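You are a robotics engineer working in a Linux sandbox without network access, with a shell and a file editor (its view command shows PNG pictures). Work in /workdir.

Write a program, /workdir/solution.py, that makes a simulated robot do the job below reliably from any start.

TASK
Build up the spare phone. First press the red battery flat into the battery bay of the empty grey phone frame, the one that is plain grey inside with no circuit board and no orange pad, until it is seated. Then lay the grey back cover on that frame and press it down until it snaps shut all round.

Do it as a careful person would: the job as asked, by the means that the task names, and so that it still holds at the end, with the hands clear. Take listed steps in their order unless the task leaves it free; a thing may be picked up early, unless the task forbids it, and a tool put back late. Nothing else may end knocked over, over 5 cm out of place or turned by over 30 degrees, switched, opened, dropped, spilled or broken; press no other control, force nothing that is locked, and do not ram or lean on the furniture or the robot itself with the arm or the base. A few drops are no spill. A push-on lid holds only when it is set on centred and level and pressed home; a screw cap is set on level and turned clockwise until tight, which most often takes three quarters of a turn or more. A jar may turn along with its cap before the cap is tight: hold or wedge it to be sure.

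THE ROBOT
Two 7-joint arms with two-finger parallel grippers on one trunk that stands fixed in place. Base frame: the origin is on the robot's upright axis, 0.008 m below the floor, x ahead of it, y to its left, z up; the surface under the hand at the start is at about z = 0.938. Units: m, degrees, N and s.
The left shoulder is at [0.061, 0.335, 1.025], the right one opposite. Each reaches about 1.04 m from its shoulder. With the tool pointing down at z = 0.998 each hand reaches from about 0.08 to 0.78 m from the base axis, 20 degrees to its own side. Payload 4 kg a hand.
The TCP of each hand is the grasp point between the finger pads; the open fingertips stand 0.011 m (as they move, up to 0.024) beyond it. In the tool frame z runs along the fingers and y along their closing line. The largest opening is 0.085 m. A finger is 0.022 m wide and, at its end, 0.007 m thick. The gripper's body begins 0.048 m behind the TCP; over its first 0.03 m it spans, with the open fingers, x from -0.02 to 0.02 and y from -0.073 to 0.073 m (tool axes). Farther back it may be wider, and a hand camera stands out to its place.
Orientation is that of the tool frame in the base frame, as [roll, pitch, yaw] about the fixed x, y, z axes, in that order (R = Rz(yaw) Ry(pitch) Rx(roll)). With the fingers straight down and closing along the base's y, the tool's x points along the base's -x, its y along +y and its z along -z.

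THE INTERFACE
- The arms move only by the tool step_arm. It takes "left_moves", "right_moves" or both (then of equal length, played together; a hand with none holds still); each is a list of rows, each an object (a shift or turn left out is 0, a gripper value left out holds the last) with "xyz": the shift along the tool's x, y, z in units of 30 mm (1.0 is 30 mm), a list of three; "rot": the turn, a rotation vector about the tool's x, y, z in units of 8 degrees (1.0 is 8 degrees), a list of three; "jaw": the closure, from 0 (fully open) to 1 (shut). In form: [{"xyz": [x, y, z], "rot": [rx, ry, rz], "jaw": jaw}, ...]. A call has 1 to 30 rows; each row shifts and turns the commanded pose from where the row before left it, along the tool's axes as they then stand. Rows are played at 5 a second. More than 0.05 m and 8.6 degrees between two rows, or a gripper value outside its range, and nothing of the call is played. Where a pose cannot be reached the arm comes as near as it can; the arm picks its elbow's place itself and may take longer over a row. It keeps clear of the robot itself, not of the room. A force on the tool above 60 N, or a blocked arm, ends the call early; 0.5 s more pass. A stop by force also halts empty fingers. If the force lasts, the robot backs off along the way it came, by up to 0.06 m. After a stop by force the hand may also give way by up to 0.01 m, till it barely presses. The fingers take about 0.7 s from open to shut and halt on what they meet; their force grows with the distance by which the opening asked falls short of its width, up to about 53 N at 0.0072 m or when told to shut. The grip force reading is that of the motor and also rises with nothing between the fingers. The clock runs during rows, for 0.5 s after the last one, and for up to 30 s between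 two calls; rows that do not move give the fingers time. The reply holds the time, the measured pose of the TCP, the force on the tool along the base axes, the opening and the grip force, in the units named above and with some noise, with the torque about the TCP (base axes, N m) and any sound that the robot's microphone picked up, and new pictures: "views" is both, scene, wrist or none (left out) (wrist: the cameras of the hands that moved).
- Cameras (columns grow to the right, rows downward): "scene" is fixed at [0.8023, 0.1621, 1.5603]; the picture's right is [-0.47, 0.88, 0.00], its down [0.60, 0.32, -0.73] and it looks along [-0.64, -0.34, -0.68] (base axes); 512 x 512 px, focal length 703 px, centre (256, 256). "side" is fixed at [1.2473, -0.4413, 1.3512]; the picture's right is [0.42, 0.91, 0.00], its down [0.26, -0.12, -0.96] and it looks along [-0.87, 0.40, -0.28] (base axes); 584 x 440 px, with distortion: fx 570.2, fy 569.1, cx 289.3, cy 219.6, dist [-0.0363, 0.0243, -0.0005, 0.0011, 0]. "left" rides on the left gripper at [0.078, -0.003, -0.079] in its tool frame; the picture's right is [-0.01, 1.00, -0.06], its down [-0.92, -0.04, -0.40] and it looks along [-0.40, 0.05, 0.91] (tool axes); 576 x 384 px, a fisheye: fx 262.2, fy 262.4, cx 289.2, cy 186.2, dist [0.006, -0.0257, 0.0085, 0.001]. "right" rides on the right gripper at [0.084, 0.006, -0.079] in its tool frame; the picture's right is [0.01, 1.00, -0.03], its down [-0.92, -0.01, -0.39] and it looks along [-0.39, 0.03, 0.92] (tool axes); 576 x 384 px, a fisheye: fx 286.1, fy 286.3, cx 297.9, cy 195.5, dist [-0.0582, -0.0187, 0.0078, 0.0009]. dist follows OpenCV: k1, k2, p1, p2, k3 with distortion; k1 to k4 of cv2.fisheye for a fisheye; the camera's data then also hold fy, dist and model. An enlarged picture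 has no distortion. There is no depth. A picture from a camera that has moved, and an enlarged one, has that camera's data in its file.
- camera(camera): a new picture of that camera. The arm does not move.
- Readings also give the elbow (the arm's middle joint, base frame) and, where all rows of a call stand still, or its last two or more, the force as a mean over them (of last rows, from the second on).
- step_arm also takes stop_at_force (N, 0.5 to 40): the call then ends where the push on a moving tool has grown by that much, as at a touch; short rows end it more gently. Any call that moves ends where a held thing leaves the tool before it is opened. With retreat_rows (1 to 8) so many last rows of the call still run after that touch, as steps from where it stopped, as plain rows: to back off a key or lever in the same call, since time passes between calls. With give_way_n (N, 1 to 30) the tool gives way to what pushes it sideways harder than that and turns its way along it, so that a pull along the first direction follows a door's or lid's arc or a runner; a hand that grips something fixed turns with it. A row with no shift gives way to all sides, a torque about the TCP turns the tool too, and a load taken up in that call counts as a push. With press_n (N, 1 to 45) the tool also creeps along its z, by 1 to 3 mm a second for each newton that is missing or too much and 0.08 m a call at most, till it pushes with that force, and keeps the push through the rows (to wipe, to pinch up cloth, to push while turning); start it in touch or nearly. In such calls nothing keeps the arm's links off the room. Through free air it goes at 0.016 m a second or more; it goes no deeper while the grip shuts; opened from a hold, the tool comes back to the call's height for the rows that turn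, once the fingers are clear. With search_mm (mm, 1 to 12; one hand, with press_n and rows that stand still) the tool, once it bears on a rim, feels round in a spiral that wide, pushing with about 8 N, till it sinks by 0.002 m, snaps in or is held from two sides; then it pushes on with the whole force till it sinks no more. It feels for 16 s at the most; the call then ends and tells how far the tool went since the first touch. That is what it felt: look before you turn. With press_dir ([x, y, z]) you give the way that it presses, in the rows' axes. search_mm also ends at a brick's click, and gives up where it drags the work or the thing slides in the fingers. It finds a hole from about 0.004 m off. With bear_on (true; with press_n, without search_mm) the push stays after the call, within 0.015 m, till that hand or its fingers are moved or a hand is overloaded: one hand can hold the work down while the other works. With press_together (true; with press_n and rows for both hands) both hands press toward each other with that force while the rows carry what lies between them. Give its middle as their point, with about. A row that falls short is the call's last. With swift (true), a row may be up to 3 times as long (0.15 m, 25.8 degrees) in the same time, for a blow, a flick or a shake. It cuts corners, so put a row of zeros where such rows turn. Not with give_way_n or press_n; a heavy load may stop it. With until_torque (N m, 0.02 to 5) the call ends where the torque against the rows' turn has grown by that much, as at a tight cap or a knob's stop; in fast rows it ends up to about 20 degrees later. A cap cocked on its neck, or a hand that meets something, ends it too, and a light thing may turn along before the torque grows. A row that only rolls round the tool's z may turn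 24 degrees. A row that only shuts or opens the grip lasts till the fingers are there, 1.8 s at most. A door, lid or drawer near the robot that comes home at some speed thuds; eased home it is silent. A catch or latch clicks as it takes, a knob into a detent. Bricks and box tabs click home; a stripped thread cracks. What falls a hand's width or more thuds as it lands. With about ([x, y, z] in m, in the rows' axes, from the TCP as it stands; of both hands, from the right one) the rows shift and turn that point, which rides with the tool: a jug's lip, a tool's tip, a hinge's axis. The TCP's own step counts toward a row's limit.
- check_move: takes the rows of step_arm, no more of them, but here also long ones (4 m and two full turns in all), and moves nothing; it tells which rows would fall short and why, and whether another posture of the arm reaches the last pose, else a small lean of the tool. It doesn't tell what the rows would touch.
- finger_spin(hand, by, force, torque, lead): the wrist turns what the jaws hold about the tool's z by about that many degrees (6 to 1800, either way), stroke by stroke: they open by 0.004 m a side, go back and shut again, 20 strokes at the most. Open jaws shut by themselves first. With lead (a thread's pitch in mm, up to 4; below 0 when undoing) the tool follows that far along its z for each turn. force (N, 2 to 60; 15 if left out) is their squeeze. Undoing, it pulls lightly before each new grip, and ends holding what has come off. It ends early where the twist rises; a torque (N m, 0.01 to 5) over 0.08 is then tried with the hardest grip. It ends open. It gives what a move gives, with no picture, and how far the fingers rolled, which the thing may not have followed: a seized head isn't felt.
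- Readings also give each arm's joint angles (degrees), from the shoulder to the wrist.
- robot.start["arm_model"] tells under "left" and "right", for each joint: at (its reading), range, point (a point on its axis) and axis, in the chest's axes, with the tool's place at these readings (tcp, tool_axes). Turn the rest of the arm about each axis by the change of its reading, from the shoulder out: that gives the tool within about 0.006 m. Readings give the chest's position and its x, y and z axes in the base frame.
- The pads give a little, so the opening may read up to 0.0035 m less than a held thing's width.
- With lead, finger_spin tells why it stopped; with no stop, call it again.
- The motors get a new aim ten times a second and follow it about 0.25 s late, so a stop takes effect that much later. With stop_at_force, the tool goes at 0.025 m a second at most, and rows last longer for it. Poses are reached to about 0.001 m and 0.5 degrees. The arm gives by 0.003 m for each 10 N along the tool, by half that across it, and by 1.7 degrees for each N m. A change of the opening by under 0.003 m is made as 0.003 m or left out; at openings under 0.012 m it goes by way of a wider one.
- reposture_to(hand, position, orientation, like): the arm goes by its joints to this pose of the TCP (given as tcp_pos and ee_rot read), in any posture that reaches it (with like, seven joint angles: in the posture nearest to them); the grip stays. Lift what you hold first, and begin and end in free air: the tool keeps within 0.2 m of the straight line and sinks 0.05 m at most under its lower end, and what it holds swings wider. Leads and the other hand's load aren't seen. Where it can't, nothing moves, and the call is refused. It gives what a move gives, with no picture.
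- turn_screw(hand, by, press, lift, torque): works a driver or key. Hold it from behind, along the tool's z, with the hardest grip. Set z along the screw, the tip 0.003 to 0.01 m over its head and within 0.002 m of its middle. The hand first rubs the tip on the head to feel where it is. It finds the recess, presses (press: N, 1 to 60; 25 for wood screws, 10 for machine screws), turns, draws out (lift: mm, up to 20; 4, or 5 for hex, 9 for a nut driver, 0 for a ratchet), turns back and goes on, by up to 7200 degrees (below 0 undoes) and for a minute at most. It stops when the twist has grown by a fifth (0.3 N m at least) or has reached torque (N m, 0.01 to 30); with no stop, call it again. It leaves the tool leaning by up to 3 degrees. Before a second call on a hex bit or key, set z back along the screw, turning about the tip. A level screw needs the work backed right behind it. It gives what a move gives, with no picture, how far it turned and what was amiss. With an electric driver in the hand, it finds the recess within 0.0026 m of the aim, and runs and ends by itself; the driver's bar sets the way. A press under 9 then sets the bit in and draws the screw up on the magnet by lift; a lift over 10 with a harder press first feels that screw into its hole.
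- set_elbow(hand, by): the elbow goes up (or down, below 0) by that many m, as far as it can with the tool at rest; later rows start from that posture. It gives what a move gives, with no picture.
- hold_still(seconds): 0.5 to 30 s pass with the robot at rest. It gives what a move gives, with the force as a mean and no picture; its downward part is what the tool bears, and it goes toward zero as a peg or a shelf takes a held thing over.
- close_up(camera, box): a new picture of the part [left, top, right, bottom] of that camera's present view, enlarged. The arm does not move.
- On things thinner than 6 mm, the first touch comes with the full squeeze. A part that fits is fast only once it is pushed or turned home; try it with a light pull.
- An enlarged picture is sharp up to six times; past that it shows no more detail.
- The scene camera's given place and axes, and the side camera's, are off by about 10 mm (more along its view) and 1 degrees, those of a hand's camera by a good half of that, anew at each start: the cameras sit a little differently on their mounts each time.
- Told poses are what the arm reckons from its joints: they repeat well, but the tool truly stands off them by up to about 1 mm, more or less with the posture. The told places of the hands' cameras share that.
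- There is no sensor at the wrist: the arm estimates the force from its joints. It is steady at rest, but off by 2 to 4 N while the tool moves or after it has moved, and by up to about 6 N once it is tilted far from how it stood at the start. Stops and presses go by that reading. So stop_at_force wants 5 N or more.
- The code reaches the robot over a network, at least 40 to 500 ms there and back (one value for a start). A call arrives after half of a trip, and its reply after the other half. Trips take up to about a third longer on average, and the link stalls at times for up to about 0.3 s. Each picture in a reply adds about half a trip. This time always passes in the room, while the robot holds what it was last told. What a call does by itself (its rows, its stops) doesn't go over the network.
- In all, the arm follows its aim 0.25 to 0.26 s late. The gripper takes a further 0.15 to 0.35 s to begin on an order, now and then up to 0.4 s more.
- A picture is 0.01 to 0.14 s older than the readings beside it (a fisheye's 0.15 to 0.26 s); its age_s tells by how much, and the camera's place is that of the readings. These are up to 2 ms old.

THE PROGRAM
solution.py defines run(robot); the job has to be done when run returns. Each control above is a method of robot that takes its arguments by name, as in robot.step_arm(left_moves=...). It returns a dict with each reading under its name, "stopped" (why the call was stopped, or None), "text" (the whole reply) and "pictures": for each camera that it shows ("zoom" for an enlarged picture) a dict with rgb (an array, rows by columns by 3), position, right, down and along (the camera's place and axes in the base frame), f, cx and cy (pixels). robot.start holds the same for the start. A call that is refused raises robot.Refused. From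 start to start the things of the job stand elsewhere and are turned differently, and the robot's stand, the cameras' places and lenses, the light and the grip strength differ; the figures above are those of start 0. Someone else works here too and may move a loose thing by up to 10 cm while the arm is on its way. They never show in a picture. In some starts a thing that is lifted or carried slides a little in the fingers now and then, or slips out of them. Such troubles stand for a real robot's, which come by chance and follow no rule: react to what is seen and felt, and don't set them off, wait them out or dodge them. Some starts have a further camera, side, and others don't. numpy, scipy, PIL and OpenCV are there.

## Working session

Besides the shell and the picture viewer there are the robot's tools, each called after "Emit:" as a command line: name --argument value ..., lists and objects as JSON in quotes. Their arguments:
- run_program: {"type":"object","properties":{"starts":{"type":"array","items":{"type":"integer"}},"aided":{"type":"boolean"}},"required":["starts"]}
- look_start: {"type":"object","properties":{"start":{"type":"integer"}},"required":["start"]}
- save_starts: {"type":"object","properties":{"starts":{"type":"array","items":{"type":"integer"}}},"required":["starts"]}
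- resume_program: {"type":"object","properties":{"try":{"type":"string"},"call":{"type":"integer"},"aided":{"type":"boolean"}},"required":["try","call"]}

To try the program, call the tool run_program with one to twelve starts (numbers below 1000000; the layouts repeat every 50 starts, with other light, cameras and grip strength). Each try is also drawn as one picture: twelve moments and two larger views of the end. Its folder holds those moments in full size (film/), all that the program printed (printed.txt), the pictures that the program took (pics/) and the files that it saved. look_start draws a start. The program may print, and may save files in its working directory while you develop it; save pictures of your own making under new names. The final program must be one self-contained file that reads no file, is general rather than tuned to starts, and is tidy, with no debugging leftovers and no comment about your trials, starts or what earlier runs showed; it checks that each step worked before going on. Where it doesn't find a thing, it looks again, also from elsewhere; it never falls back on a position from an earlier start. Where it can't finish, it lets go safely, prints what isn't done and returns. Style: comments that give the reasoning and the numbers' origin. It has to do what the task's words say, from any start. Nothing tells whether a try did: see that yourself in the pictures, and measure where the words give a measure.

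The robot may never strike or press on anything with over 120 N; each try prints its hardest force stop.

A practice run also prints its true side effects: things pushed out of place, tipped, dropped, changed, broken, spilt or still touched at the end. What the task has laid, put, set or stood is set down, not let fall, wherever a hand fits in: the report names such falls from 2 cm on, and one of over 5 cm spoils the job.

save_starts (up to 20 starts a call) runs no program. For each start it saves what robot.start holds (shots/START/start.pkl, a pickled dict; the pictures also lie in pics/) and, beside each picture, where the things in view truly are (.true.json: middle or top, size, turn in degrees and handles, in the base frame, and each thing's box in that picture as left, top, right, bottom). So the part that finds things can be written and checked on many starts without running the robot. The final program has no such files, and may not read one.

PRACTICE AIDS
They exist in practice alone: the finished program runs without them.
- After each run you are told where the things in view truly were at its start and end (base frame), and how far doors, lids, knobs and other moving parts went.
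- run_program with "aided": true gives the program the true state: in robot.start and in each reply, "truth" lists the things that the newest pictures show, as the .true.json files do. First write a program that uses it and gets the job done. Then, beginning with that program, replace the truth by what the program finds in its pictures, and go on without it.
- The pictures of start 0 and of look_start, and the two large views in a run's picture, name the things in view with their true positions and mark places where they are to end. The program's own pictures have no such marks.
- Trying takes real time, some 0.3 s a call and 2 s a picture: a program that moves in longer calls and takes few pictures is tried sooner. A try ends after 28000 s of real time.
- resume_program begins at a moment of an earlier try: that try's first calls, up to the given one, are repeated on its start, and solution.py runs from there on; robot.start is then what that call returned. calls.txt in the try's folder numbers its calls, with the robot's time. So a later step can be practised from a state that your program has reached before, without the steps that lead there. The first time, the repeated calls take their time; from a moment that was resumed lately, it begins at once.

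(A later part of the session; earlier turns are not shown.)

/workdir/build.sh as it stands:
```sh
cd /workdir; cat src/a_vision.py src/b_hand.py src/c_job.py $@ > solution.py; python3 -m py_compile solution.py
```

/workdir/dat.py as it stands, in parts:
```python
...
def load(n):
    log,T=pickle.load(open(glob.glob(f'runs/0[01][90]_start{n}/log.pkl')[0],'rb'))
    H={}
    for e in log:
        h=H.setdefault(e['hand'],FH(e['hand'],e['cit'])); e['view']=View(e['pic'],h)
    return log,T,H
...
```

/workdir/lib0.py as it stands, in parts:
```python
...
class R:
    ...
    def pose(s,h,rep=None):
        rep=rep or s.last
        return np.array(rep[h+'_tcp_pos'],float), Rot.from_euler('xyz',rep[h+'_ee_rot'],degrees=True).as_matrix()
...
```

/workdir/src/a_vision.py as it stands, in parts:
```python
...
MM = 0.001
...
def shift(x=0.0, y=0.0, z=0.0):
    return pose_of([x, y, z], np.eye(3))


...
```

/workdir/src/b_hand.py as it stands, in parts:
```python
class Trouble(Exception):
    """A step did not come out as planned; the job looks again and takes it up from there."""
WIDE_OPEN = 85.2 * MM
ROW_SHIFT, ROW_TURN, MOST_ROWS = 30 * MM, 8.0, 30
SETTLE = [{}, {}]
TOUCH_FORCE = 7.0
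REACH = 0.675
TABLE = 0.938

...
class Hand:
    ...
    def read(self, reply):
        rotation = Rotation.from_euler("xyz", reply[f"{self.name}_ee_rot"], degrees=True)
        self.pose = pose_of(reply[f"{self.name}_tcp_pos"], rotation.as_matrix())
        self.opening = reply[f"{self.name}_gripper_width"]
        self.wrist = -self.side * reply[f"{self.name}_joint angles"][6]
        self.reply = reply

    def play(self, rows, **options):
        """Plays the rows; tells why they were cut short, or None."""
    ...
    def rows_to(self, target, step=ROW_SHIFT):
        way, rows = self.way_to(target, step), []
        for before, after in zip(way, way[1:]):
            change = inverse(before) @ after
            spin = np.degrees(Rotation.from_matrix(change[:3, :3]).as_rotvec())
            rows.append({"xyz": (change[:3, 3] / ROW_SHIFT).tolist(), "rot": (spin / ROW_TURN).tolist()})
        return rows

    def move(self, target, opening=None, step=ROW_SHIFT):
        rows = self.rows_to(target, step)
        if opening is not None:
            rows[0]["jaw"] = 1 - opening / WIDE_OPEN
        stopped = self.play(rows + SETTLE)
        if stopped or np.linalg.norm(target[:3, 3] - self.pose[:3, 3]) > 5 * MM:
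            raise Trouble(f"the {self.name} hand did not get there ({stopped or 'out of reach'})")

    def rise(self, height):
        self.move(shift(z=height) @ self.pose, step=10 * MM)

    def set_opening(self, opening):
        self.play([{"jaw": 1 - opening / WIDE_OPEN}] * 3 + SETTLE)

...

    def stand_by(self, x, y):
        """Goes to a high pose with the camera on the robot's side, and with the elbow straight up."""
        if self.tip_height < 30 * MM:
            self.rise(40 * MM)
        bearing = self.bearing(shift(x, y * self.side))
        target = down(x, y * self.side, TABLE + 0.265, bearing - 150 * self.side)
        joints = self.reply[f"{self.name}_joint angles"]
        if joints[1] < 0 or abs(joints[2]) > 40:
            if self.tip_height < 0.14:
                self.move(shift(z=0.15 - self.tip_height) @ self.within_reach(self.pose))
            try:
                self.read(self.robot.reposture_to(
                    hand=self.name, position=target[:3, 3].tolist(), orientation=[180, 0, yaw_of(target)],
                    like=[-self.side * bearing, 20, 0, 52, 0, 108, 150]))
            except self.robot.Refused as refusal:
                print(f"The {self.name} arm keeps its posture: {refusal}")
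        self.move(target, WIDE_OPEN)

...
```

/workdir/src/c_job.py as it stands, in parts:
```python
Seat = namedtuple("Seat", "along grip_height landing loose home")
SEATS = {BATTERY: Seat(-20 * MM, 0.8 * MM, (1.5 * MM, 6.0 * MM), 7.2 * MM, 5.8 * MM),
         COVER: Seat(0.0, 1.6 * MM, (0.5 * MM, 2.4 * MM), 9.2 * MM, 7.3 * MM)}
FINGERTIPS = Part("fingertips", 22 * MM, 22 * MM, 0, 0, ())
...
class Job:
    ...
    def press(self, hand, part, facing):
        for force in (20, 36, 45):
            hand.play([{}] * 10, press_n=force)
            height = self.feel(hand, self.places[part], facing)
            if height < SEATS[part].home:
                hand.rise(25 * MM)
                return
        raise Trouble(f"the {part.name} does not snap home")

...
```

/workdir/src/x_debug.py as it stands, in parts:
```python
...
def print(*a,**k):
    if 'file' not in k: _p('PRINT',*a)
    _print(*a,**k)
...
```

```bash
cd /workdir; cat src/a_vision.py
```

```text
from collections import namedtuple

import cv2
import numpy as np
from scipy import ndimage
from scipy.optimize import least_squares
from scipy.spatial.transform import Rotation

MM = 0.001

Part = namedtuple("Part", "name width length height corner profile")
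FRAME = Part("frame", 71.5 * MM, 154 * MM, 5.6 * MM, 9 * MM, ((0, 0.4 * MM), (0, 5.0 * MM)))
COVER = Part("cover", 75.5 * MM, 158 * MM, 6.8 * MM, 11 * MM,
             ((0, 0), (0.4 * MM, 4.8 * MM), (2.6 * MM, 6.8 * MM)))
BATTERY = Part("battery", 61 * MM, 82 * MM, 3.6 * MM, 3 * MM, ((0, 1.5 * MM), (0.17 * MM, 3.1 * MM)))


def pose_of(position, rotation):
    pose = np.eye(4)
    pose[:3, :3], pose[:3, 3] = rotation, position
    return pose


def shift(x=0.0, y=0.0, z=0.0):
    return pose_of([x, y, z], np.eye(3))


def turn(degrees):
    return pose_of([0, 0, 0], Rotation.from_euler("z", degrees, degrees=True).as_matrix())


def twist(six):
    """The pose given by a shift (m) and a rotation vector (rad)."""
    return pose_of(six[:3], Rotation.from_rotvec(six[3:]).as_matrix())


def lying(x, y, z, yaw):
    return shift(x, y, z) @ turn(yaw)


def yaw_of(pose):
    return float(np.degrees(np.arctan2(pose[1, 0], pose[0, 0])))


def wrap(degrees):
    return (degrees + 180.0) % 360.0 - 180.0


def distance(pose, other):
    return float(np.linalg.norm(pose[:2, 3] - other[:2, 3]))


def apply(pose, points):
    return np.asarray(points) @ pose[:3, :3].T + pose[:3, 3]


inverse = np.linalg.inv


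def covers(part, pose, points, margin):
    """Which points lie within the part's footprint, widened by the margin."""
    x, y, _ = np.moveaxis(np.abs(apply(inverse(pose), points)), -1, 0)
    return (x < part.width / 2 + margin) & (y < part.length / 2 + margin)


def tip_reach(opening):
    return float(np.interp(opening / MM, [0, 34.4, 61.2, 68.4, 76.4, 80.4, 85.2],
                           [23.8, 22.7, 18.2, 16.4, 13.8, 12.4, 10.5])) * MM


def camera_pose(picture):
    axes = np.stack([picture["right"], picture["down"], picture["along"]], axis=1)
    return pose_of(picture["position"], Rotation.from_matrix(axes).as_matrix())


def to_pixels(lens, points):
    """Pixels of points given in the camera's own axes."""
    x, y, z = np.moveaxis(points, -1, 0)
    if lens.get("model") == "fisheye":
        radius = np.maximum(np.hypot(x, y), 1e-9)
        angle = np.arctan2(radius, z)
        scale = angle * np.polyval([*lens["dist"][::-1], 1.0], angle ** 2) / radius
    else:
        scale = 1.0 / np.maximum(z, 1e-3)
    return np.stack([lens["cx"] + lens["f"] * scale * x,
                     lens["cy"] + lens.get("fy", lens["f"]) * scale * y], axis=-1)


class View:
    """One picture of a hand's camera, with where the camera and the tool stood."""

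    def __init__(self, picture, hand):
        self.lens, self.hand, self.opening, self.load = picture, hand, hand.opening, hand.load
        self.told = camera_pose(picture)
        self.tool = self.told @ inverse(hand.camera_in_tool)
        rgb = picture["rgb"].astype(np.float32)
        grey = rgb.mean(axis=2)
        low, high = np.percentile(grey, [70, 90])
        self.rgb = rgb / np.maximum(np.median(rgb[(grey >= low) & (grey <= high)], axis=0), 1.0)

    @property
    def camera(self):
        return self.told @ self.hand.mount

    def contrast(self, part):
        """An image that steps up from the part to what lies round it."""
        if part is BATTERY:
            return (self.rgb[..., 2] - self.rgb[..., 0]) / (self.rgb.sum(axis=2) + 0.3)
        return np.minimum(self.rgb.mean(axis=2), 1.15)

    def sample(self, image, points):
        pixels = to_pixels(self.lens, apply(inverse(self.camera), points)).astype(np.float32)
        return cv2.remap(image, pixels, None, cv2.INTER_LINEAR, borderMode=cv2.BORDER_REPLICATE)

    def shows(self, points):
        """Which points lie in the picture and not behind the hand's own fingers."""
        seen = apply(inverse(self.camera), points)
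        pixels = to_pixels(self.lens, seen)
        inside = ((pixels > 2) & (pixels < np.array(self.rgb.shape[1::-1]) - 3)).all(axis=-1)
        inside &= seen[..., 2] > 0.5 * np.linalg.norm(seen, axis=-1)
        eye = (inverse(self.tool) @ self.camera)[:3, 3]
        rays = apply(inverse(self.tool), points) - eye
        ahead = np.minimum(rays[..., 0], -1e-6)
        margin = 2 * MM if self.hand.calibrated else 7 * MM
        for face in np.linspace(-1, 1, 9) * (11 * MM + margin):
            along = (face - eye[0]) / ahead
            out = np.abs(eye[1] + along * rays[..., 1]) - self.opening / 2
            up = tip_reach(self.opening) - eye[2] - along * rays[..., 2]
            finger = (up > -margin) & (out > -margin) & (out < 12 * MM + 0.7 * up + margin)
            inside &= ~((along < 1.02) & (finger | (up > 48 * MM)))
        if self.load:
            to_load = inverse(self.tool @ self.load.in_tool)
            eye, ends = (to_load @ self.camera)[:3, 3], apply(to_load, points)
            along = (eye[2] - self.load.part.height) / (eye[2] - ends[..., 2:])
            behind = covers(self.load.part, np.eye(4), eye + along * (ends - eye), 2 * MM)
            inside &= ~(behind & (ends[..., 2] < -5 * MM))
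        return inside

    def patch(self, pose, half_x, half_y, step):
        """The colours of a rectangle in the pose's plane, and where they could be seen."""
        points = grid(pose, half_x, half_y, step)
        blur = max(0.4 * step / self.pixel_size(pose[:3, 3]), 0.8)
        return self.sample(cv2.GaussianBlur(self.rgb, (0, 0), blur), points), self.shows(points)

    def pixel_size(self, point):
        return float(np.linalg.norm(point - self.camera[:3, 3])) / self.lens["f"]


def grid(pose, half_x, half_y, step):
    """Points of a rectangle in the pose's xy plane; columns run along its x, rows along its y."""
    nx, ny = int(round(half_x / step)), int(round(half_y / step))
    y, x = np.mgrid[-ny:ny + 1, -nx:nx + 1] * step
    return apply(pose, np.stack([x, y, np.zeros_like(x)], axis=-1))


FULL_EDGE = 0.16


def find_outlines(view, part, around, radius, turns, step, count=1):
    """Rough places of the part's outline within radius of a pose, as (support, pose), best first."""
    half = radius + np.hypot(part.width, part.length) / 2 + 4 * step
    points = grid(around @ shift(z=0.7 * part.height), half, half, step)
    blur = max(0.4 * step / view.pixel_size(around[:3, 3]), 0.3)
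    image = view.sample(cv2.GaussianBlur(view.contrast(part), (0, 0), blur), points)
    shown = cv2.erode(view.shows(points).astype(np.float32), np.ones((3, 3)))
    size = image.shape[0]
    middle = size // 2
    span = int(radius / step)
    halves = np.array([part.width, part.length]) / 2 / step
    scores = []
    for angle in turns:
        warp = cv2.getRotationMatrix2D((middle, middle), float(angle), 1.0)
        turned = cv2.warpAffine(image, warp, (size, size), borderMode=cv2.BORDER_REPLICATE)
        known = cv2.warpAffine(shown, warp, (size, size))
        total = 0.0
        for axis in (0, 1):
            rise = np.roll(turned, -1, 1 - axis) - np.roll(turned, 1, 1 - axis)
            run = 2 * int(halves[1 - axis] - part.corner / step) + 1
            for sign in (-1, 1):
                support = known * np.clip(sign * rise / FULL_EDGE, 0, 1) + (1 - known) * 0.25
                side = cv2.blur(support, (1, run) if axis == 0 else (run, 1))
                centre = middle + sign * halves[axis] * np.eye(2)[axis]
                total = total + cv2.getRectSubPix(side, (2 * span + 1,) * 2, tuple(centre)) / 4
        back = cv2.getRotationMatrix2D((span, span), -float(angle), 1.0)
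        scores.append(cv2.warpAffine(total, back, total.shape))
    scores = ndimage.gaussian_filter(np.array(scores), 0.5, mode="nearest")
    best, which = scores.max(axis=0), scores.argmax(axis=0)
    found = []
    for _ in range(count):
        row, column = np.unravel_index(best.argmax(), best.shape)
        found.append((float(best[row, column]),
                      around @ lying((column - span) * step, (row - span) * step, 0,
                                     turns[which[row, column]])))
        cv2.circle(best, (int(column), int(row)), int(0.6 * part.width / step), 0.0, -1)
    return found


def rough_places(view, part, around, radius, turns, step, height_doubt, count=1):
    """The same where the height is unsure: it is tried in steps that the outline's size can tell."""
    spacing = 2.5 * step * (view.camera[2, 3] - around[2, 3]) / part.length
    levels = int(height_doubt / spacing)
    found = [place for level in range(-levels, levels + 1) for place in
             find_outlines(view, part, around @ shift(z=level * spacing), radius, turns, step, count)]
    places = []
    for support, pose in sorted(found, key=lambda place: -place[0]):
        if support > 0.35 and all(distance(pose, other) > 20 * MM for other in places):
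            places.append(pose)
    return places[:count]


def outline(part):
    """Points every 3 mm along the four straight sides, their outward normals and sides."""
    points, normals, sides = [], [], []
    halves = (part.width / 2, part.length / 2)
    for side, (axis, sign) in enumerate([(0, -1), (0, 1), (1, -1), (1, 1)]):
        run = halves[1 - axis] - part.corner - 1 * MM
        for along in np.linspace(-run, run, int(2 * run / (3 * MM)) + 1):
            normals.append(sign * np.eye(3)[axis])
            points.append(normals[-1] * halves[axis] + along * np.eye(3)[1 - axis])
            sides.append(side)
    return np.array(points), np.array(normals), np.array(sides)


Edges = namedtuple("Edges", "points tangents rays sides weights expected")


def find_edges(view, part, pose, reach):
    """Sight rays to the part's silhouette, looked for within reach of where pose puts it."""
    feet, normals, sides = outline(part)
    tangents = np.cross([0, 0, 1.0], normals)
    eye = (inverse(pose) @ view.camera)[:3, 3]
    rings = np.array([feet - inset * normals + [0, 0, z] for inset, z in part.profile])
    outward = ((rings - eye) * normals).sum(axis=2) / (eye[2] - rings[..., 2])
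    ring = outward.argmax(axis=0)
    points = rings[ring, np.arange(len(feet))]

    pixel = view.pixel_size(pose[:3, 3])
    step = pixel / 3
    offsets = np.arange(-int(reach / step) - 6, int(reach / step) + 7) * step
    across = points[:, None] + offsets[:, None] * normals[:, None]
    image = view.contrast(part)
    profiles = np.mean([view.sample(image, apply(pose, across + along * tangents[:, None]))
                        for along in np.linspace(-1.2, 1.2, 7) * MM], axis=0)
    rise = 10 * ndimage.gaussian_filter1d(profiles, 2.5, axis=1, order=1, mode="nearest")
    shown = view.shows(apply(pose, points))
    if part is not BATTERY:
        shown &= view.sample(image, apply(pose, points + 4 * MM * normals)[None])[0] > 0.4
    keep, hits = [], []
    for i in np.flatnonzero(shown):
        before, here, after = rise[i, 5:-7], rise[i, 6:-6], rise[i, 7:-5]
        peaks = np.flatnonzero((here > before) & (here >= after)
                               & (here > max(0.4 * FULL_EDGE, 0.5 * here.max())))
        if len(peaks):
            j = peaks[-1]
            fine = 0.5 * (before[j] - after[j]) / (before[j] - 2 * here[j] + after[j])
            keep.append(i)
            hits.append(points[i] + (offsets[6 + j] + fine * step) * normals[i])
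    rays = apply(inverse(view.camera) @ pose, np.reshape(hits, (-1, 3)))
    weights = np.where(ring == 0, 0.4, 1.0)
    return Edges(points[keep], tangents[keep], rays, sides[keep], weights[keep], int(shown.sum()))


def misses(edges, part_in_camera):
    """By how much (m) each sight ray passes the edge that it belongs to."""
    square = np.cross(edges.rays, edges.tangents @ part_in_camera[:3, :3].T)
    square /= np.linalg.norm(square, axis=1, keepdims=True)
    return (apply(part_in_camera, edges.points) * square).sum(axis=1)


def softened(residuals):
    """Residuals whose squares sum to the Cauchy loss, so that stray edges count for little."""
    return np.sign(residuals) * np.sqrt(np.log1p(residuals ** 2))


Fit = namedtuple("Fit", "pose support edges view")


def fit_outline(view, part, guess, height_doubt, tilt_doubt, reach):
    doubt = np.array([10 * MM, 10 * MM, height_doubt, *np.radians([tilt_doubt, tilt_doubt, 5])])
    change = np.zeros(6)
    for within in (reach, max(reach / 2, 1.2 * MM), 0.8 * MM):
        edges = find_edges(view, part, guess @ twist(change * doubt), within)
        if len(edges.points) < 20:
            return Fit(guess, 0.0, edges, view)
        seen = inverse(view.camera) @ guess

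        def residuals(x):
            miss = misses(edges, seen @ twist(x * doubt))
            return np.concatenate([softened(miss * edges.weights / (within / 5)), x])

        change = least_squares(residuals, change, method="lm", max_nfev=300).x
    good = np.abs(misses(edges, seen @ twist(change * doubt))) * edges.weights < 0.3 * MM
    per_side = np.bincount(edges.sides[good], minlength=4)
    pinned = per_side[:2].max() >= 8 and per_side[2:].max() >= 6 and (per_side >= 4).sum() >= 3
    return Fit(guess @ twist(change * doubt), good.sum() / edges.expected * pinned, edges, view)



def top_end_sign(view, part, pose):
    """How clearly the part shows the marks that it has if its top end is the pose's +y end."""
    if part is BATTERY:
        rgb, shown = view.patch(pose @ shift(0, 38 * MM, part.height), 25 * MM, 1 * MM, 1 * MM)
        yellow = (rgb[..., 1] - rgb[..., 2]) / (rgb[..., 1] + 0.15)
        return float((yellow * shown).sum() / (shown.sum() + 10)) / 0.1
    if part is COVER:
        rgb, shown = view.patch(pose @ shift(0, -45 * MM, part.height), 12 * MM, 3 * MM, 0.5 * MM)
        strokes = np.abs(np.diff(rgb.mean(axis=2), axis=1)) * shown[:, 1:]
        return float(strokes.mean()) / 0.012
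    steps = []
    for y in (24.5 * MM, -63 * MM):
        rgb, shown = view.patch(pose @ shift(0, y, 4.5 * MM), 26 * MM, 4 * MM, 0.5 * MM)
        grey = rgb.mean(axis=2)[:, shown.all(axis=0)]
        if grey.shape[1] > 30:
            steps.append(np.median(np.abs(grey[2:] - grey[:-2]), axis=1).max())
    return float(min(steps, default=0.0)) / 0.03


def foreign_share(view, part, pose):
    """The share of a phone-sized outline that is not the plain grey of the spare parts."""
    rgb, shown = view.patch(pose @ shift(z=0.7 * part.height), 30 * MM, 70 * MM, 1 * MM)
    red, green, blue = np.moveaxis(rgb, -1, 0)
    orange = (green - blue) / (green + 0.15) > 0.15
    orange[80:] = False
    foreign = orange | ((green - red) / (green + 0.15) > 0.15) | ((blue - red) / (blue + 0.15) > 0.25)
    if part is COVER:
        foreign |= np.abs(np.gradient(rgb.mean(axis=2), axis=0)) > 0.03
        shown &= np.abs(np.arange(-70, 71)[:, None]) < 35
    return float((foreign & shown).sum() + 1) / (shown.sum() + 1)


def hole_brightness(view, pose):
    hole, shown = view.patch(pose @ shift(-25 * MM, 53.5 * MM, COVER.height), 3 * MM, 9 * MM, 0.5 * MM)
    back, _ = view.patch(pose @ shift(-14 * MM, 53.5 * MM, COVER.height), 2 * MM, 9 * MM, 0.5 * MM)
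    return float(np.percentile(hole.mean(axis=2), 15) / np.median(back.mean(axis=2))) * shown.all()


def recognise(view, part, guess, height_doubt, tilt_doubt):
    """The part's fit near the guess, with its top end the right way round; None if it isn't there."""
    rough = view and rough_places(view, part, guess, 18 * MM, np.arange(-9, 10, 1.5), 1.5 * MM,
                                  2 * height_doubt)
    if not rough:
        return None
    fit = max((fit_outline(view, part, pose, height_doubt, tilt_doubt, reach * MM)
               for pose, reach in ((guess, 2.5), (rough[0], 2.5), (rough[0], 5))),
              key=lambda fit: fit.support)
    signs = [top_end_sign(view, part, fit.pose @ turn(angle)) for angle in (0, 180)]
    if signs[1] > signs[0]:
        fit = fit_outline(view, part, fit.pose @ turn(180), height_doubt, tilt_doubt, 1.2 * MM)
    if fit.support < 0.7 or max(signs) < max(1.0, 1.5 * min(signs)):
        return None
    if part is not BATTERY and foreign_share(view, part, fit.pose) > (0.025 if part is FRAME else 0.1):
        return None
    return fit


def solve_mount(fits, table):
    """The camera's true place on its bracket, from fits of one part that lies still on the table."""
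    doubt = np.array([10 * MM] * 3 + [np.radians(1.0)] * 3)
    first = fits[0].pose

    def state(x):
        return twist(x[:6] * doubt), lying(*first[:2, 3] + x[6:8] * 10 * MM, table, yaw_of(first) + x[8])

    def all_misses(x):
        mount, pose = state(x)
        return [misses(fit.edges, inverse(fit.view.told @ mount) @ pose) * fit.edges.weights
                for fit in fits]

    x = np.zeros(9)
    for scale in (5 * MM, 0.25 * MM):
        x = least_squares(lambda x: np.append(softened(np.concatenate(all_misses(x)) / scale), x[:6]),
                          x, method="lm").x
    return *state(x), max(np.median(np.abs(miss)) for miss in all_misses(x))


def clutter(view, pose, half_x, half_y, step):
    """Where a rectangle on the table shows anything but bare table, and where it was seen at all."""
    rgb, shown = view.patch(pose, half_x, half_y, step)
    grey, brightest = rgb.mean(axis=2), rgb.max(axis=2)
    coloured = (brightest - rgb.min(axis=2)) / (brightest + 0.15) > 0.12
    detailed = np.abs(grey - cv2.GaussianBlur(grey, (0, 0), 1.5)) > 0.035
    return shown & ((grey < 0.4) | coloured | detailed), shown


class TableMap:
    """What is bare table and where other things stand, leaving out the three parts of the job."""

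    def __init__(self, views, places, height):
        area = (lying(0.55, 0, height, 0), 0.36, 0.52, 4 * MM)
        self.points = grid(*area)
        cluttered, shown = np.any([clutter(view, *area) & (self.points[..., 1] * view.hand.side > -0.06)
                                   for view in views], axis=0)
        bare = shown & ~cluttered
        for part, place in places.items():
            cluttered &= ~covers(part, place, self.points, 20 * MM)
        regions, _ = ndimage.label(bare)
        rows, columns = np.nonzero(regions == 1 + np.bincount(regions[bare] - 1, minlength=1).argmax())
        top = np.zeros(bare.shape, np.uint8)
        if len(rows):
            cv2.fillConvexPoly(top, cv2.convexHull(np.stack([columns, rows], axis=1)), 1)
        self.bare, self.things = (top > 0) & shown & ~cluttered, (top > 0) & cluttered

    def bare_share(self, part, pose, margin):
        under = covers(part, pose, self.points, margin)
        return (self.bare & under).sum() / max(under.sum(), 1)

    def things_under(self, part, poses, margin):
        things = self.points[self.things]
        return any(covers(part, pose, things, margin).sum() > 5 for pose in poses)
```

```bash
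cd /workdir; head -120 runs/011_start0/dbg.txt | cut -c1-260; ls runs/011_start0; head -5 runs/011_start0/calls.txt | cut -c1-300
```

```text
   0.0 > survey 
   5.1    #2 reposture_to  [0.4501, -0.1499, 1.2037] [1.4, -0.2, -1.4] 0.0852 [22.2, 17.9, -4.0, 56.0, 1.2, 106.3, 149.8] []
   6.4 sight  left frame [411.20 -21.90 951.92 y84.00 t0.00] 2.00 -> Fit(1.00 [412.69 -29.99 939.13 y-96.31 t0.50])
   6.4 sight  left battery [416.20 125.60 938.00 y87.00 t0.00] 2.00 -> Fit(1.00 [417.30 127.32 937.15 y86.80 t0.83])
   6.4 sight  right cover [451.60 -197.60 938.00 y6.00 t0.00] 2.00 -> Fit(0.96 [451.07 -197.74 940.39 y-175.25 t0.58])
   6.4 choose  ([417.30 127.32 937.15 y86.80 t0.83] [392.81 -27.79 939.20 y-96.31 t0.50]) -> (left -90)
   6.4 choose  ([417.30 127.32 937.15 y86.80 t0.83] [392.81 -27.79 939.20 y-96.31 t0.50]) -> (left -90)
  12.6 > calibrate  left frame
  15.1 sight  left frame [412.69 -29.99 939.13 y-96.31 t0.50] -> Fit(1.00 [413.13 -28.34 937.95 y-96.31 t1.08])
  18.9 sight  left frame [413.13 -28.34 937.95 y-96.31 t1.08] -> Fit(0.97 [420.57 -34.74 937.80 y-96.35 t0.54])
  22.7 sight  left frame [420.57 -34.74 937.80 y-96.35 t0.54] -> Fit(1.00 [427.85 -28.88 937.37 y-96.60 t1.21])
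  26.4 sight  left frame [427.85 -28.88 937.37 y-96.60 t1.21] -> Fit(0.92 [422.72 -21.39 938.60 y-96.34 t1.25])
  26.4 free_place  fingertips [422.72 -21.39 938.60 y-96.34 t1.25] 22.00  -> [422.72 50.61 938.60 y-96.34 t1.25]
  35.8 touch left 45.00 -> -1.30
  37.4 mount [-1.04  5.01  3.09] [-0.43  0.21  0.37] ([420.08 -27.60 937.30 y-96.62 t0.00] 0.12)
  46.3 sight  left frame [420.08 -27.60 937.30 y-96.62 t0.00] -> Fit(1.00 [419.84 -27.79 937.08 y-96.60 t0.10])
  46.3 > pick  left battery -90 Fit(1.00 [419.84 -27.79 937.08 y-96.60 t0.10])
  52.5 sight  left battery [417.30 127.32 937.15 y86.80 t0.83] -> Fit(1.00 [424.49 129.50 936.88 y86.53 t0.11])
  52.5 finger_room view battery [424.49 129.50 936.88 y86.53 t0.11] [-20 -18 -16 -14 -12 -10  -8  -6  -4  -2   0   2   4   6   8  10  12  14  16  18  20] -> [22 22 22 22 22 22 22 22 22 22 22 22 22 22 22 22 22 22 22 22 22]
  59.6 touch left 16.00 -> 0.50
  64.5 > lay  left battery
  64.5 > carry  left [429.42 55.00 936.94 y-96.60 t0.10]
  70.6 check_load change [ 0.23 -0.49 -0.78] [ 0.38 -0.35 -0.04]
  70.6 sight  left frame [419.84 -27.79 937.08 y-96.60 t0.10] -> Fit(1.00 [419.67 -27.69 937.72 y-96.65 t0.04])
  70.6 > carry  left [399.97 -25.49 937.07 y-96.60 t0.10]
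  73.5 check_load change [-0.02 -0.13  0.23] [-0.09  0.03 -0.01]
  79.7 touch left 8.00 -> 6.33
  79.7 lower  left [399.97 -25.49 937.07 y-96.60 t0.10] 8.00 -> 5.65
  79.7 > release  left
  85.2 sight  left battery [400.10 -26.34 942.95 y-96.32 t0.50] -> Fit(1.00 [400.44 -25.85 940.77 y-96.26 t0.64])
  91.5    #48 step_arm  [0.4005, -0.0268, 0.9673] [-0.2, -0.8, 0.2] 0.0 [24.6, 33.3, -35.8, 82.3, 19.6, 70.7, 123.7] ['heard: snap']
  91.5 touch left 14.00 -> 6.20
  91.5 feel  left [400.44 -25.85 940.77 y-96.26 t0.64] -90 -> 6.20
  91.5 > press  left battery -90
  94.2    #49 step_arm 20 [0.4006, -0.027, 0.9667] [-2.0, 2.6, 18.9] 0.0 [24.5, 33.1, -35.8, 82.9, 19.7, 69.9, 123.5] []
  95.5 PRINT Looking again: the left hand did not get there (out of reach).
  95.5 > survey 
 103.7 sight  left frame [421.68 -29.78 937.30 y84.00 t0.00] 2.00 -> Fit(1.00 [420.47 -28.79 937.48 y-96.54 t0.12])
 103.7 sight  left battery [399.18 -27.28 937.30 y84.00 t0.00] 2.00 -> Fit(1.00 [400.67 -26.52 939.81 y-96.20 t0.45])
 103.7 sight  right cover [450.70 -200.00 938.00 y6.00 t0.00] 2.00 -> Fit(0.97 [450.92 -198.01 940.46 y-175.27 t0.59])
 103.7 choose  ([400.67 -26.52 939.81 y-96.20 t0.45] [400.60 -26.52 937.44 y-96.54 t0.12]) -> (left 90)
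 103.7 choose  ([400.67 -26.52 939.81 y-96.20 t0.45] [400.60 -26.52 937.44 y-96.54 t0.12]) -> (left 90)
 115.0 sight  left battery [400.67 -26.52 939.81 y-96.20 t0.45] -> Fit(0.99 [399.60 -25.67 939.36 y-96.14 t0.64])
 121.6 touch left 14.00 -> 5.80
 121.6 feel  left [399.60 -25.67 939.36 y-96.14 t0.64] 90 -> 5.80
 121.6 > press  left battery 90
 124.3    #65 step_arm 20 [0.3988, -0.0258, 0.9665] [-2.1, 3.3, 19.2] 0.0 [42.7, 28.4, -5.4, 84.0, 2.7, 67.3, -42.4] []
 125.6 PRINT Looking again: the left hand did not get there (out of reach).
 125.6 > survey 
 136.2 sight  left frame [421.08 -28.31 937.30 y84.00 t0.00] 2.00 -> Fit(1.00 [420.25 -29.02 937.48 y-96.54 t0.12])
 136.2 sight  left battery [398.58 -28.31 937.30 y84.00 t0.00] 2.00 -> Fit(1.00 [400.41 -26.94 939.53 y-96.19 t0.45])
 136.2 sight  right cover [450.90 -197.90 938.00 y6.00 t0.00] 2.00 -> Fit(0.97 [450.91 -197.76 940.29 y-175.27 t0.57])
 136.2 choose  ([400.41 -26.94 939.53 y-96.19 t0.45] [400.38 -26.74 937.44 y-96.54 t0.12]) -> (left 90)
 136.2 choose  ([400.41 -26.94 939.53 y-96.19 t0.45] [400.38 -26.74 937.44 y-96.54 t0.12]) -> (left 90)
 147.7 sight  left battery [400.41 -26.94 939.53 y-96.19 t0.45] -> Fit(0.98 [399.93 -26.10 939.33 y-96.14 t0.65])
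 154.0 touch left 14.00 -> 5.60
 154.0 feel  left [399.93 -26.10 939.33 y-96.14 t0.65] 90 -> 5.60
 154.0 > press  left battery 90
 156.7    #81 step_arm 20 [0.4005, -0.0263, 0.9663] [-2.5, 3.2, 19.9] 0.0 [42.0, 28.7, -6.6, 83.8, 3.5, 67.4, -42.9] []
 158.0 PRINT Looking again: the left hand did not get there (out of reach).
 158.0 > survey 
 168.7 sight  left frame [419.18 -28.89 937.30 y84.00 t0.00] 2.00 -> Fit(1.00 [420.17 -29.10 937.28 y-96.52 t0.12])
 168.7 sight  left battery [399.18 -28.89 937.30 y84.00 t0.00] 2.00 -> Fit(1.00 [400.41 -26.90 939.46 y-96.17 t0.45])
 168.7 sight  right cover [450.80 -199.80 938.00 y6.00 t0.00] 2.00 -> Fit(0.96 [450.95 -197.83 940.41 y-175.25 t0.57])
 168.7 choose  ([400.41 -26.90 939.46 y-96.17 t0.45] [400.30 -26.83 937.24 y-96.52 t0.12]) -> (left 90)
 168.7 choose  ([400.41 -26.90 939.46 y-96.17 t0.45] [400.30 -26.83 937.24 y-96.52 t0.12]) -> (left 90)
 180.1 sight  left battery [400.41 -26.90 939.46 y-96.17 t0.45] -> Fit(0.99 [399.97 -26.16 939.51 y-96.16 t0.66])
 186.0 touch left 14.00 -> 5.80
 186.0 feel  left [399.97 -26.16 939.51 y-96.16 t0.66] 90 -> 5.80
 186.0 > press  left battery 90
 188.7    #97 step_arm 20 [0.3996, -0.0262, 0.9665] [-2.2, 3.4, 19.6] 0.0 [41.3, 28.8, -7.6, 83.7, 3.9, 67.6, -43.4] []
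 190.0 PRINT Looking again: the left hand did not get there (out of reach).
 190.0 > survey 
 200.7 sight  left frame [421.38 -30.39 937.30 y84.00 t0.00] 2.00 -> Fit(1.00 [420.54 -29.06 937.55 y-96.52 t0.11])
 200.7 sight  left battery [398.88 -27.89 937.30 y84.00 t0.00] 2.00 -> Fit(1.00 [400.68 -27.13 939.39 y-96.17 t0.44])
 200.7 sight  right cover [450.70 -197.70 938.00 y6.00 t0.00] 2.00 -> Fit(0.96 [450.92 -198.00 940.29 y-175.26 t0.59])
 200.7 choose  ([400.68 -27.13 939.39 y-96.17 t0.44] [400.67 -26.79 937.51 y-96.52 t0.11]) -> (left 90)
 200.7 choose  ([400.68 -27.13 939.39 y-96.17 t0.44] [400.67 -26.79 937.51 y-96.52 t0.11]) -> (left 90)
 211.9 sight  left battery [400.68 -27.13 939.39 y-96.17 t0.44] -> Fit(0.99 [399.82 -26.18 939.11 y-96.11 t0.67])
 218.7 touch left 14.00 -> 5.90
 218.7 feel  left [399.82 -26.18 939.11 y-96.11 t0.67] 90 -> 5.90
 218.7 > press  left battery 90
 221.3    #113 step_arm 20 [0.4, -0.0261, 0.9666] [-0.9, 1.9, 19.7] 0.0 [41.2, 28.7, -8.2, 83.8, 4.7, 67.4, -44.0] []
 222.6 PRINT Looking again: the left hand did not get there (out of reach).
 222.6 > survey 
 233.3 sight  left frame [421.08 -29.69 937.30 y84.00 t0.00] 2.00 -> Fit(1.00 [420.59 -29.32 937.43 y-96.50 t0.11])
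 233.3 sight  left battery [401.08 -29.69 937.30 y84.00 t0.00] 2.00 -> Fit(1.00 [400.79 -27.18 939.58 y-96.14 t0.41])
 233.3 sight  right cover [450.80 -199.80 938.00 y6.00 t0.00] 2.00 -> Fit(0.96 [450.97 -197.91 940.07 y-175.26 t0.58])
 233.3 choose  ([400.79 -27.18 939.58 y-96.14 t0.41] [400.72 -27.06 937.40 y-96.50 t0.11]) -> (left 90)
 233.3 choose  ([400.79 -27.18 939.58 y-96.14 t0.41] [400.72 -27.06 937.40 y-96.50 t0.11]) -> (left 90)
 244.7 sight  left battery [400.79 -27.18 939.58 y-96.14 t0.41] -> Fit(0.98 [400.03 -26.20 939.39 y-96.09 t0.65])
 251.1 touch left 14.00 -> 5.80
 251.1 feel  left [400.03 -26.20 939.39 y-96.09 t0.65] 90 -> 5.80
 251.1 > press  left battery 90
 253.7    #129 step_arm 20 [0.3998, -0.026, 0.9665] [-2.9, 3.5, 19.8] 0.0 [40.8, 29.0, -8.7, 83.5, 4.8, 67.8, -44.2] []
 255.0 PRINT Looking again: the left hand did not get there (out of reach).
 255.0 > survey 
 265.6 sight  left frame [421.37 -29.62 937.30 y84.00 t0.00] 2.00 -> Fit(1.00 [420.75 -28.79 937.72 y-96.46 t0.12])
 265.6 sight  left battery [401.37 -29.62 937.30 y84.00 t0.00] 2.00 -> Fit(1.00 [400.91 -26.85 939.59 y-96.11 t0.42])
 265.6 sight  right cover [450.50 -199.30 938.00 y6.00 t0.00] 2.00 -> Fit(0.96 [450.93 -197.56 940.59 y-175.27 t0.56])
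 265.6 choose  ([400.91 -26.85 939.59 y-96.11 t0.42] [400.87 -26.54 937.68 y-96.46 t0.12]) -> (left 90)
 265.6 choose  ([400.91 -26.85 939.59 y-96.11 t0.42] [400.87 -26.54 937.68 y-96.46 t0.12]) -> (left 90)
 277.1 sight  left battery [400.91 -26.85 939.59 y-96.11 t0.42] -> Fit(0.98 [400.18 -26.33 939.43 y-96.08 t0.65])
 283.3 touch left 14.00 -> 5.70
 283.3 feel  left [400.18 -26.33 939.43 y-96.08 t0.65] 90 -> 5.70
 283.3 > press  left battery 90
 286.0    #145 step_arm 20 [0.3999, -0.0265, 0.9664] [0.3, 2.8, 20.0] 0.0 [40.6, 28.9, -9.1, 83.5, 5.0, 67.7, -44.7] []
 287.3 PRINT Looking again: the left hand did not get there (out of reach).
 287.3 > survey 
 297.9 sight  left frame [420.28 -29.81 937.30 y84.00 t0.00] 2.00 -> Fit(1.00 [420.58 -29.29 937.56 y-96.47 t0.12])
 297.9 sight  left battery [400.28 -29.81 937.30 y84.00 t0.00] 2.00 -> Fit(1.00 [400.89 -27.04 939.86 y-96.12 t0.43])
 297.9 sight  right cover [450.50 -197.60 938.00 y6.00 t0.00] 2.00 -> Fit(0.96 [450.95 -197.73 940.46 y-175.25 t0.58])
 297.9 choose  ([400.89 -27.04 939.86 y-96.12 t0.43] [400.71 -27.03 937.52 y-96.47 t0.12]) -> (left 90)
 297.9 choose  ([400.89 -27.04 939.86 y-96.12 t0.43] [400.71 -27.03 937.52 y-96.47 t0.12]) -> (left 90)
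 309.3 sight  left battery [400.89 -27.04 939.86 y-96.12 t0.43] -> Fit(0.98 [399.96 -26.17 939.43 y-96.06 t0.64])
 315.6 touch left 14.00 -> 5.70
 315.6 feel  left [399.96 -26.17 939.43 y-96.06 t0.64] 90 -> 5.70
 315.6 > press  left battery 90
 318.3    #161 step_arm 20 [0.4003, -0.0261, 0.9664] [-2.2, 4.2, 19.8] 0.0 [40.4, 28.9, -9.3, 83.6, 5.2, 67.6, -44.3] []
 319.6 PRINT Looking again: the left hand did not get there (out of reach).
calls.txt
dbg.txt
film
film.png
log.pkl
pics
printed.txt
solution.py
1 1.9 s step_arm
2 5.1 s reposture_to
3 6.4 s step_arm
4 6.5 s camera
5 6.9 s camera
```

```bash
cd /workdir; python3 - <<'E'
import re
p='src/b_hand.py'; s=open(p).read()
old=s[s.index("    def move(self"):s.index("    def rise(self")]
new='''    def move(self, target, opening=None, step=ROW_SHIFT):
        for _ in range(2):
            rows = self.rows_to(target, step)
            if opening is not None:
                rows[0]["jaw"] = 1 - opening / WIDE_OPEN
            stopped = self.play(rows + SETTLE)
            miss = np.linalg.norm(target[:3, 3] - self.pose[:3, 3])
            if stopped or miss < 1.5 * MM:
                break
        if stopped or miss > 5 * MM:
            raise Trouble(f"the {self.name} hand did not get there ({stopped or 'out of reach'})")

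'''
s=s.replace(old,new)
s=s.replace('''    def stand_by(self, x, y):''','''    def push(self, force):
        """Pushes straight down from a touch for two seconds, and takes the push off again."""
        self.play([{}] * 10, press_n=force)
        sag = max(self.reply[f"{self.name}_ft_force"][2], 0.0) / STIFFNESS
        self.play(self.rows_to(shift(z=sag + 4 * MM) @ self.pose, 10 * MM))

    def stand_by(self, x, y):''')
s=s.replace("TOUCH_FORCE = 7.0\n","TOUCH_FORCE = 7.0\nSTIFFNESS = 1.6 / MM\n")
open(p,'w').write(s)
p='src/c_job.py'; s=open(p).read()
s=s.replace("hand.play([{}] * 10, press_n=force)","hand.push(force)")
s=s.replace("(1.5 * MM, 6.0 * MM), 7.2 * MM, 5.8 * MM)","(1.5 * MM, 6.6 * MM), 7.8 * MM, 6.3 * MM)")
s=s.replace("(0.5 * MM, 2.4 * MM), 9.2 * MM, 7.3 * MM)","(0.5 * MM, 2.6 * MM), 9.7 * MM, 7.8 * MM)")
open(p,'w').write(s)
E
sh build.sh src/x_debug.py; cat shots/0/pics/000_scene.true.json 2>/dev/null | python3 -c "
import json,sys
d=json.load(sys.stdin)
for t in (d if isinstance(d,list) else d.get('things',d)): print(t)" | cut -c1-220 | head -20
```

```text
{'name': 'spare phone frame', 'centre': [0.42, -0.027, 0.941], 'size': [0.072, 0.154, 0.006], 'yaw': -96.0, 'tilt': 0, 'foot_top_z': [0.938, 0.943], 'box': [206, 326, 338, 458]}
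{'name': 'grey back cover', 'centre': [0.446, -0.195, 0.941], 'size': [0.076, 0.158, 0.007], 'yaw': -175.0, 'tilt': 0, 'foot_top_z': [0.938, 0.945], 'box': [52, 306, 205, 396]}
{'name': 'red phone battery', 'centre': [0.425, 0.13, 0.94], 'size': [0.061, 0.082, 0.004], 'yaw': 87.0, 'tilt': 0, 'foot_top_z': [0.938, 0.941], 'box': [373, 407, 463, 501]}
{'name': 'scrap shield can', 'centre': [0.603, 0.082, 0.946], 'size': [0.012, 0.01, 0.003], 'yaw': 106.0, 'tilt': 0, 'foot_top_z': [0.945, 0.948]}
{'name': 'scrap shield can', 'centre': [0.598, 0.063, 0.946], 'size': [0.012, 0.01, 0.003], 'yaw': -134.0, 'tilt': 0, 'foot_top_z': [0.945, 0.948]}
{'name': 'steel scrap dish', 'centre': [0.606, 0.071, 0.947], 'size': [0.07, 0.068, 0.019], 'yaw': 106.0, 'tilt': 0, 'foot_top_z': [0.938, 0.957]}
{'name': 'battery bracket', 'centre': [0.603, -0.119, 0.945], 'handles': [[0.612, -0.108, 0.947]], 'moves': 'turns', 'axis': [0.0, 0.0, -1.0], 'pivot': [0.593, -0.13, 0.944], 'now': 0.0, 'shut_open': [0.0, 95.0], 'box': 
{'name': 'scrap shield can', 'centre': [0.617, 0.069, 0.946], 'size': [0.012, 0.01, 0.003], 'yaw': -14.0, 'tilt': 0, 'foot_top_z': [0.945, 0.948]}
{'name': 'black phone under repair', 'centre': [0.625, -0.123, 0.941], 'size': [0.072, 0.154, 0.007], 'yaw': 139.0, 'tilt': 0, 'foot_top_z': [0.938, 0.945], 'box': [29, 435, 122, 512]}
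{'name': 'corroded green board', 'centre': [0.62, 0.233, 0.939], 'size': [0.056, 0.085, 0.003], 'yaw': -174.0, 'tilt': 0, 'foot_top_z': [0.938, 0.94]}
{'name': 'green phone battery', 'centre': [0.638, -0.108, 0.942], 'size': [0.061, 0.082, 0.004], 'yaw': 139.0, 'tilt': 0, 'foot_top_z': [0.94, 0.943], 'box': [43, 483, 116, 512]}
{'name': 'cleaner start button', 'centre': [0.705, 0.197, 1.011], 'handles': [[0.705, 0.197, 1.014]], 'moves': 'slides', 'axis': [0.0, 0.0, -1.0], 'now': -0.0, 'shut_open': [0.0, 0.003]}
{'name': 'phone power key', 'centre': [0.57, -0.377, 0.941], 'handles': [[0.568, -0.376, 0.941]], 'moves': 'slides', 'axis': [0.99, -0.12, 0.0], 'now': -0.0, 'shut_open': [0.0, 0.001]}
{'name': 'black back cover', 'centre': [0.609, -0.361, 0.942], 'size': [0.076, 0.158, 0.007], 'yaw': 173.0, 'tilt': 0, 'foot_top_z': [0.938, 0.945]}
{'name': 'hot plate dial', 'centre': [0.706, 0.025, 0.996], 'moves': 'turns', 'axis': [0.0, 0.0, -1.0], 'pivot': [0.706, 0.025, 0.988], 'now': 0.0, 'shut_open': [0.0, 90.0]}
{'name': 'customer phone', 'centre': [0.609, -0.361, 0.941], 'size': [0.072, 0.154, 0.006], 'yaw': 173.0, 'tilt': 0, 'foot_top_z': [0.938, 0.943]}
```

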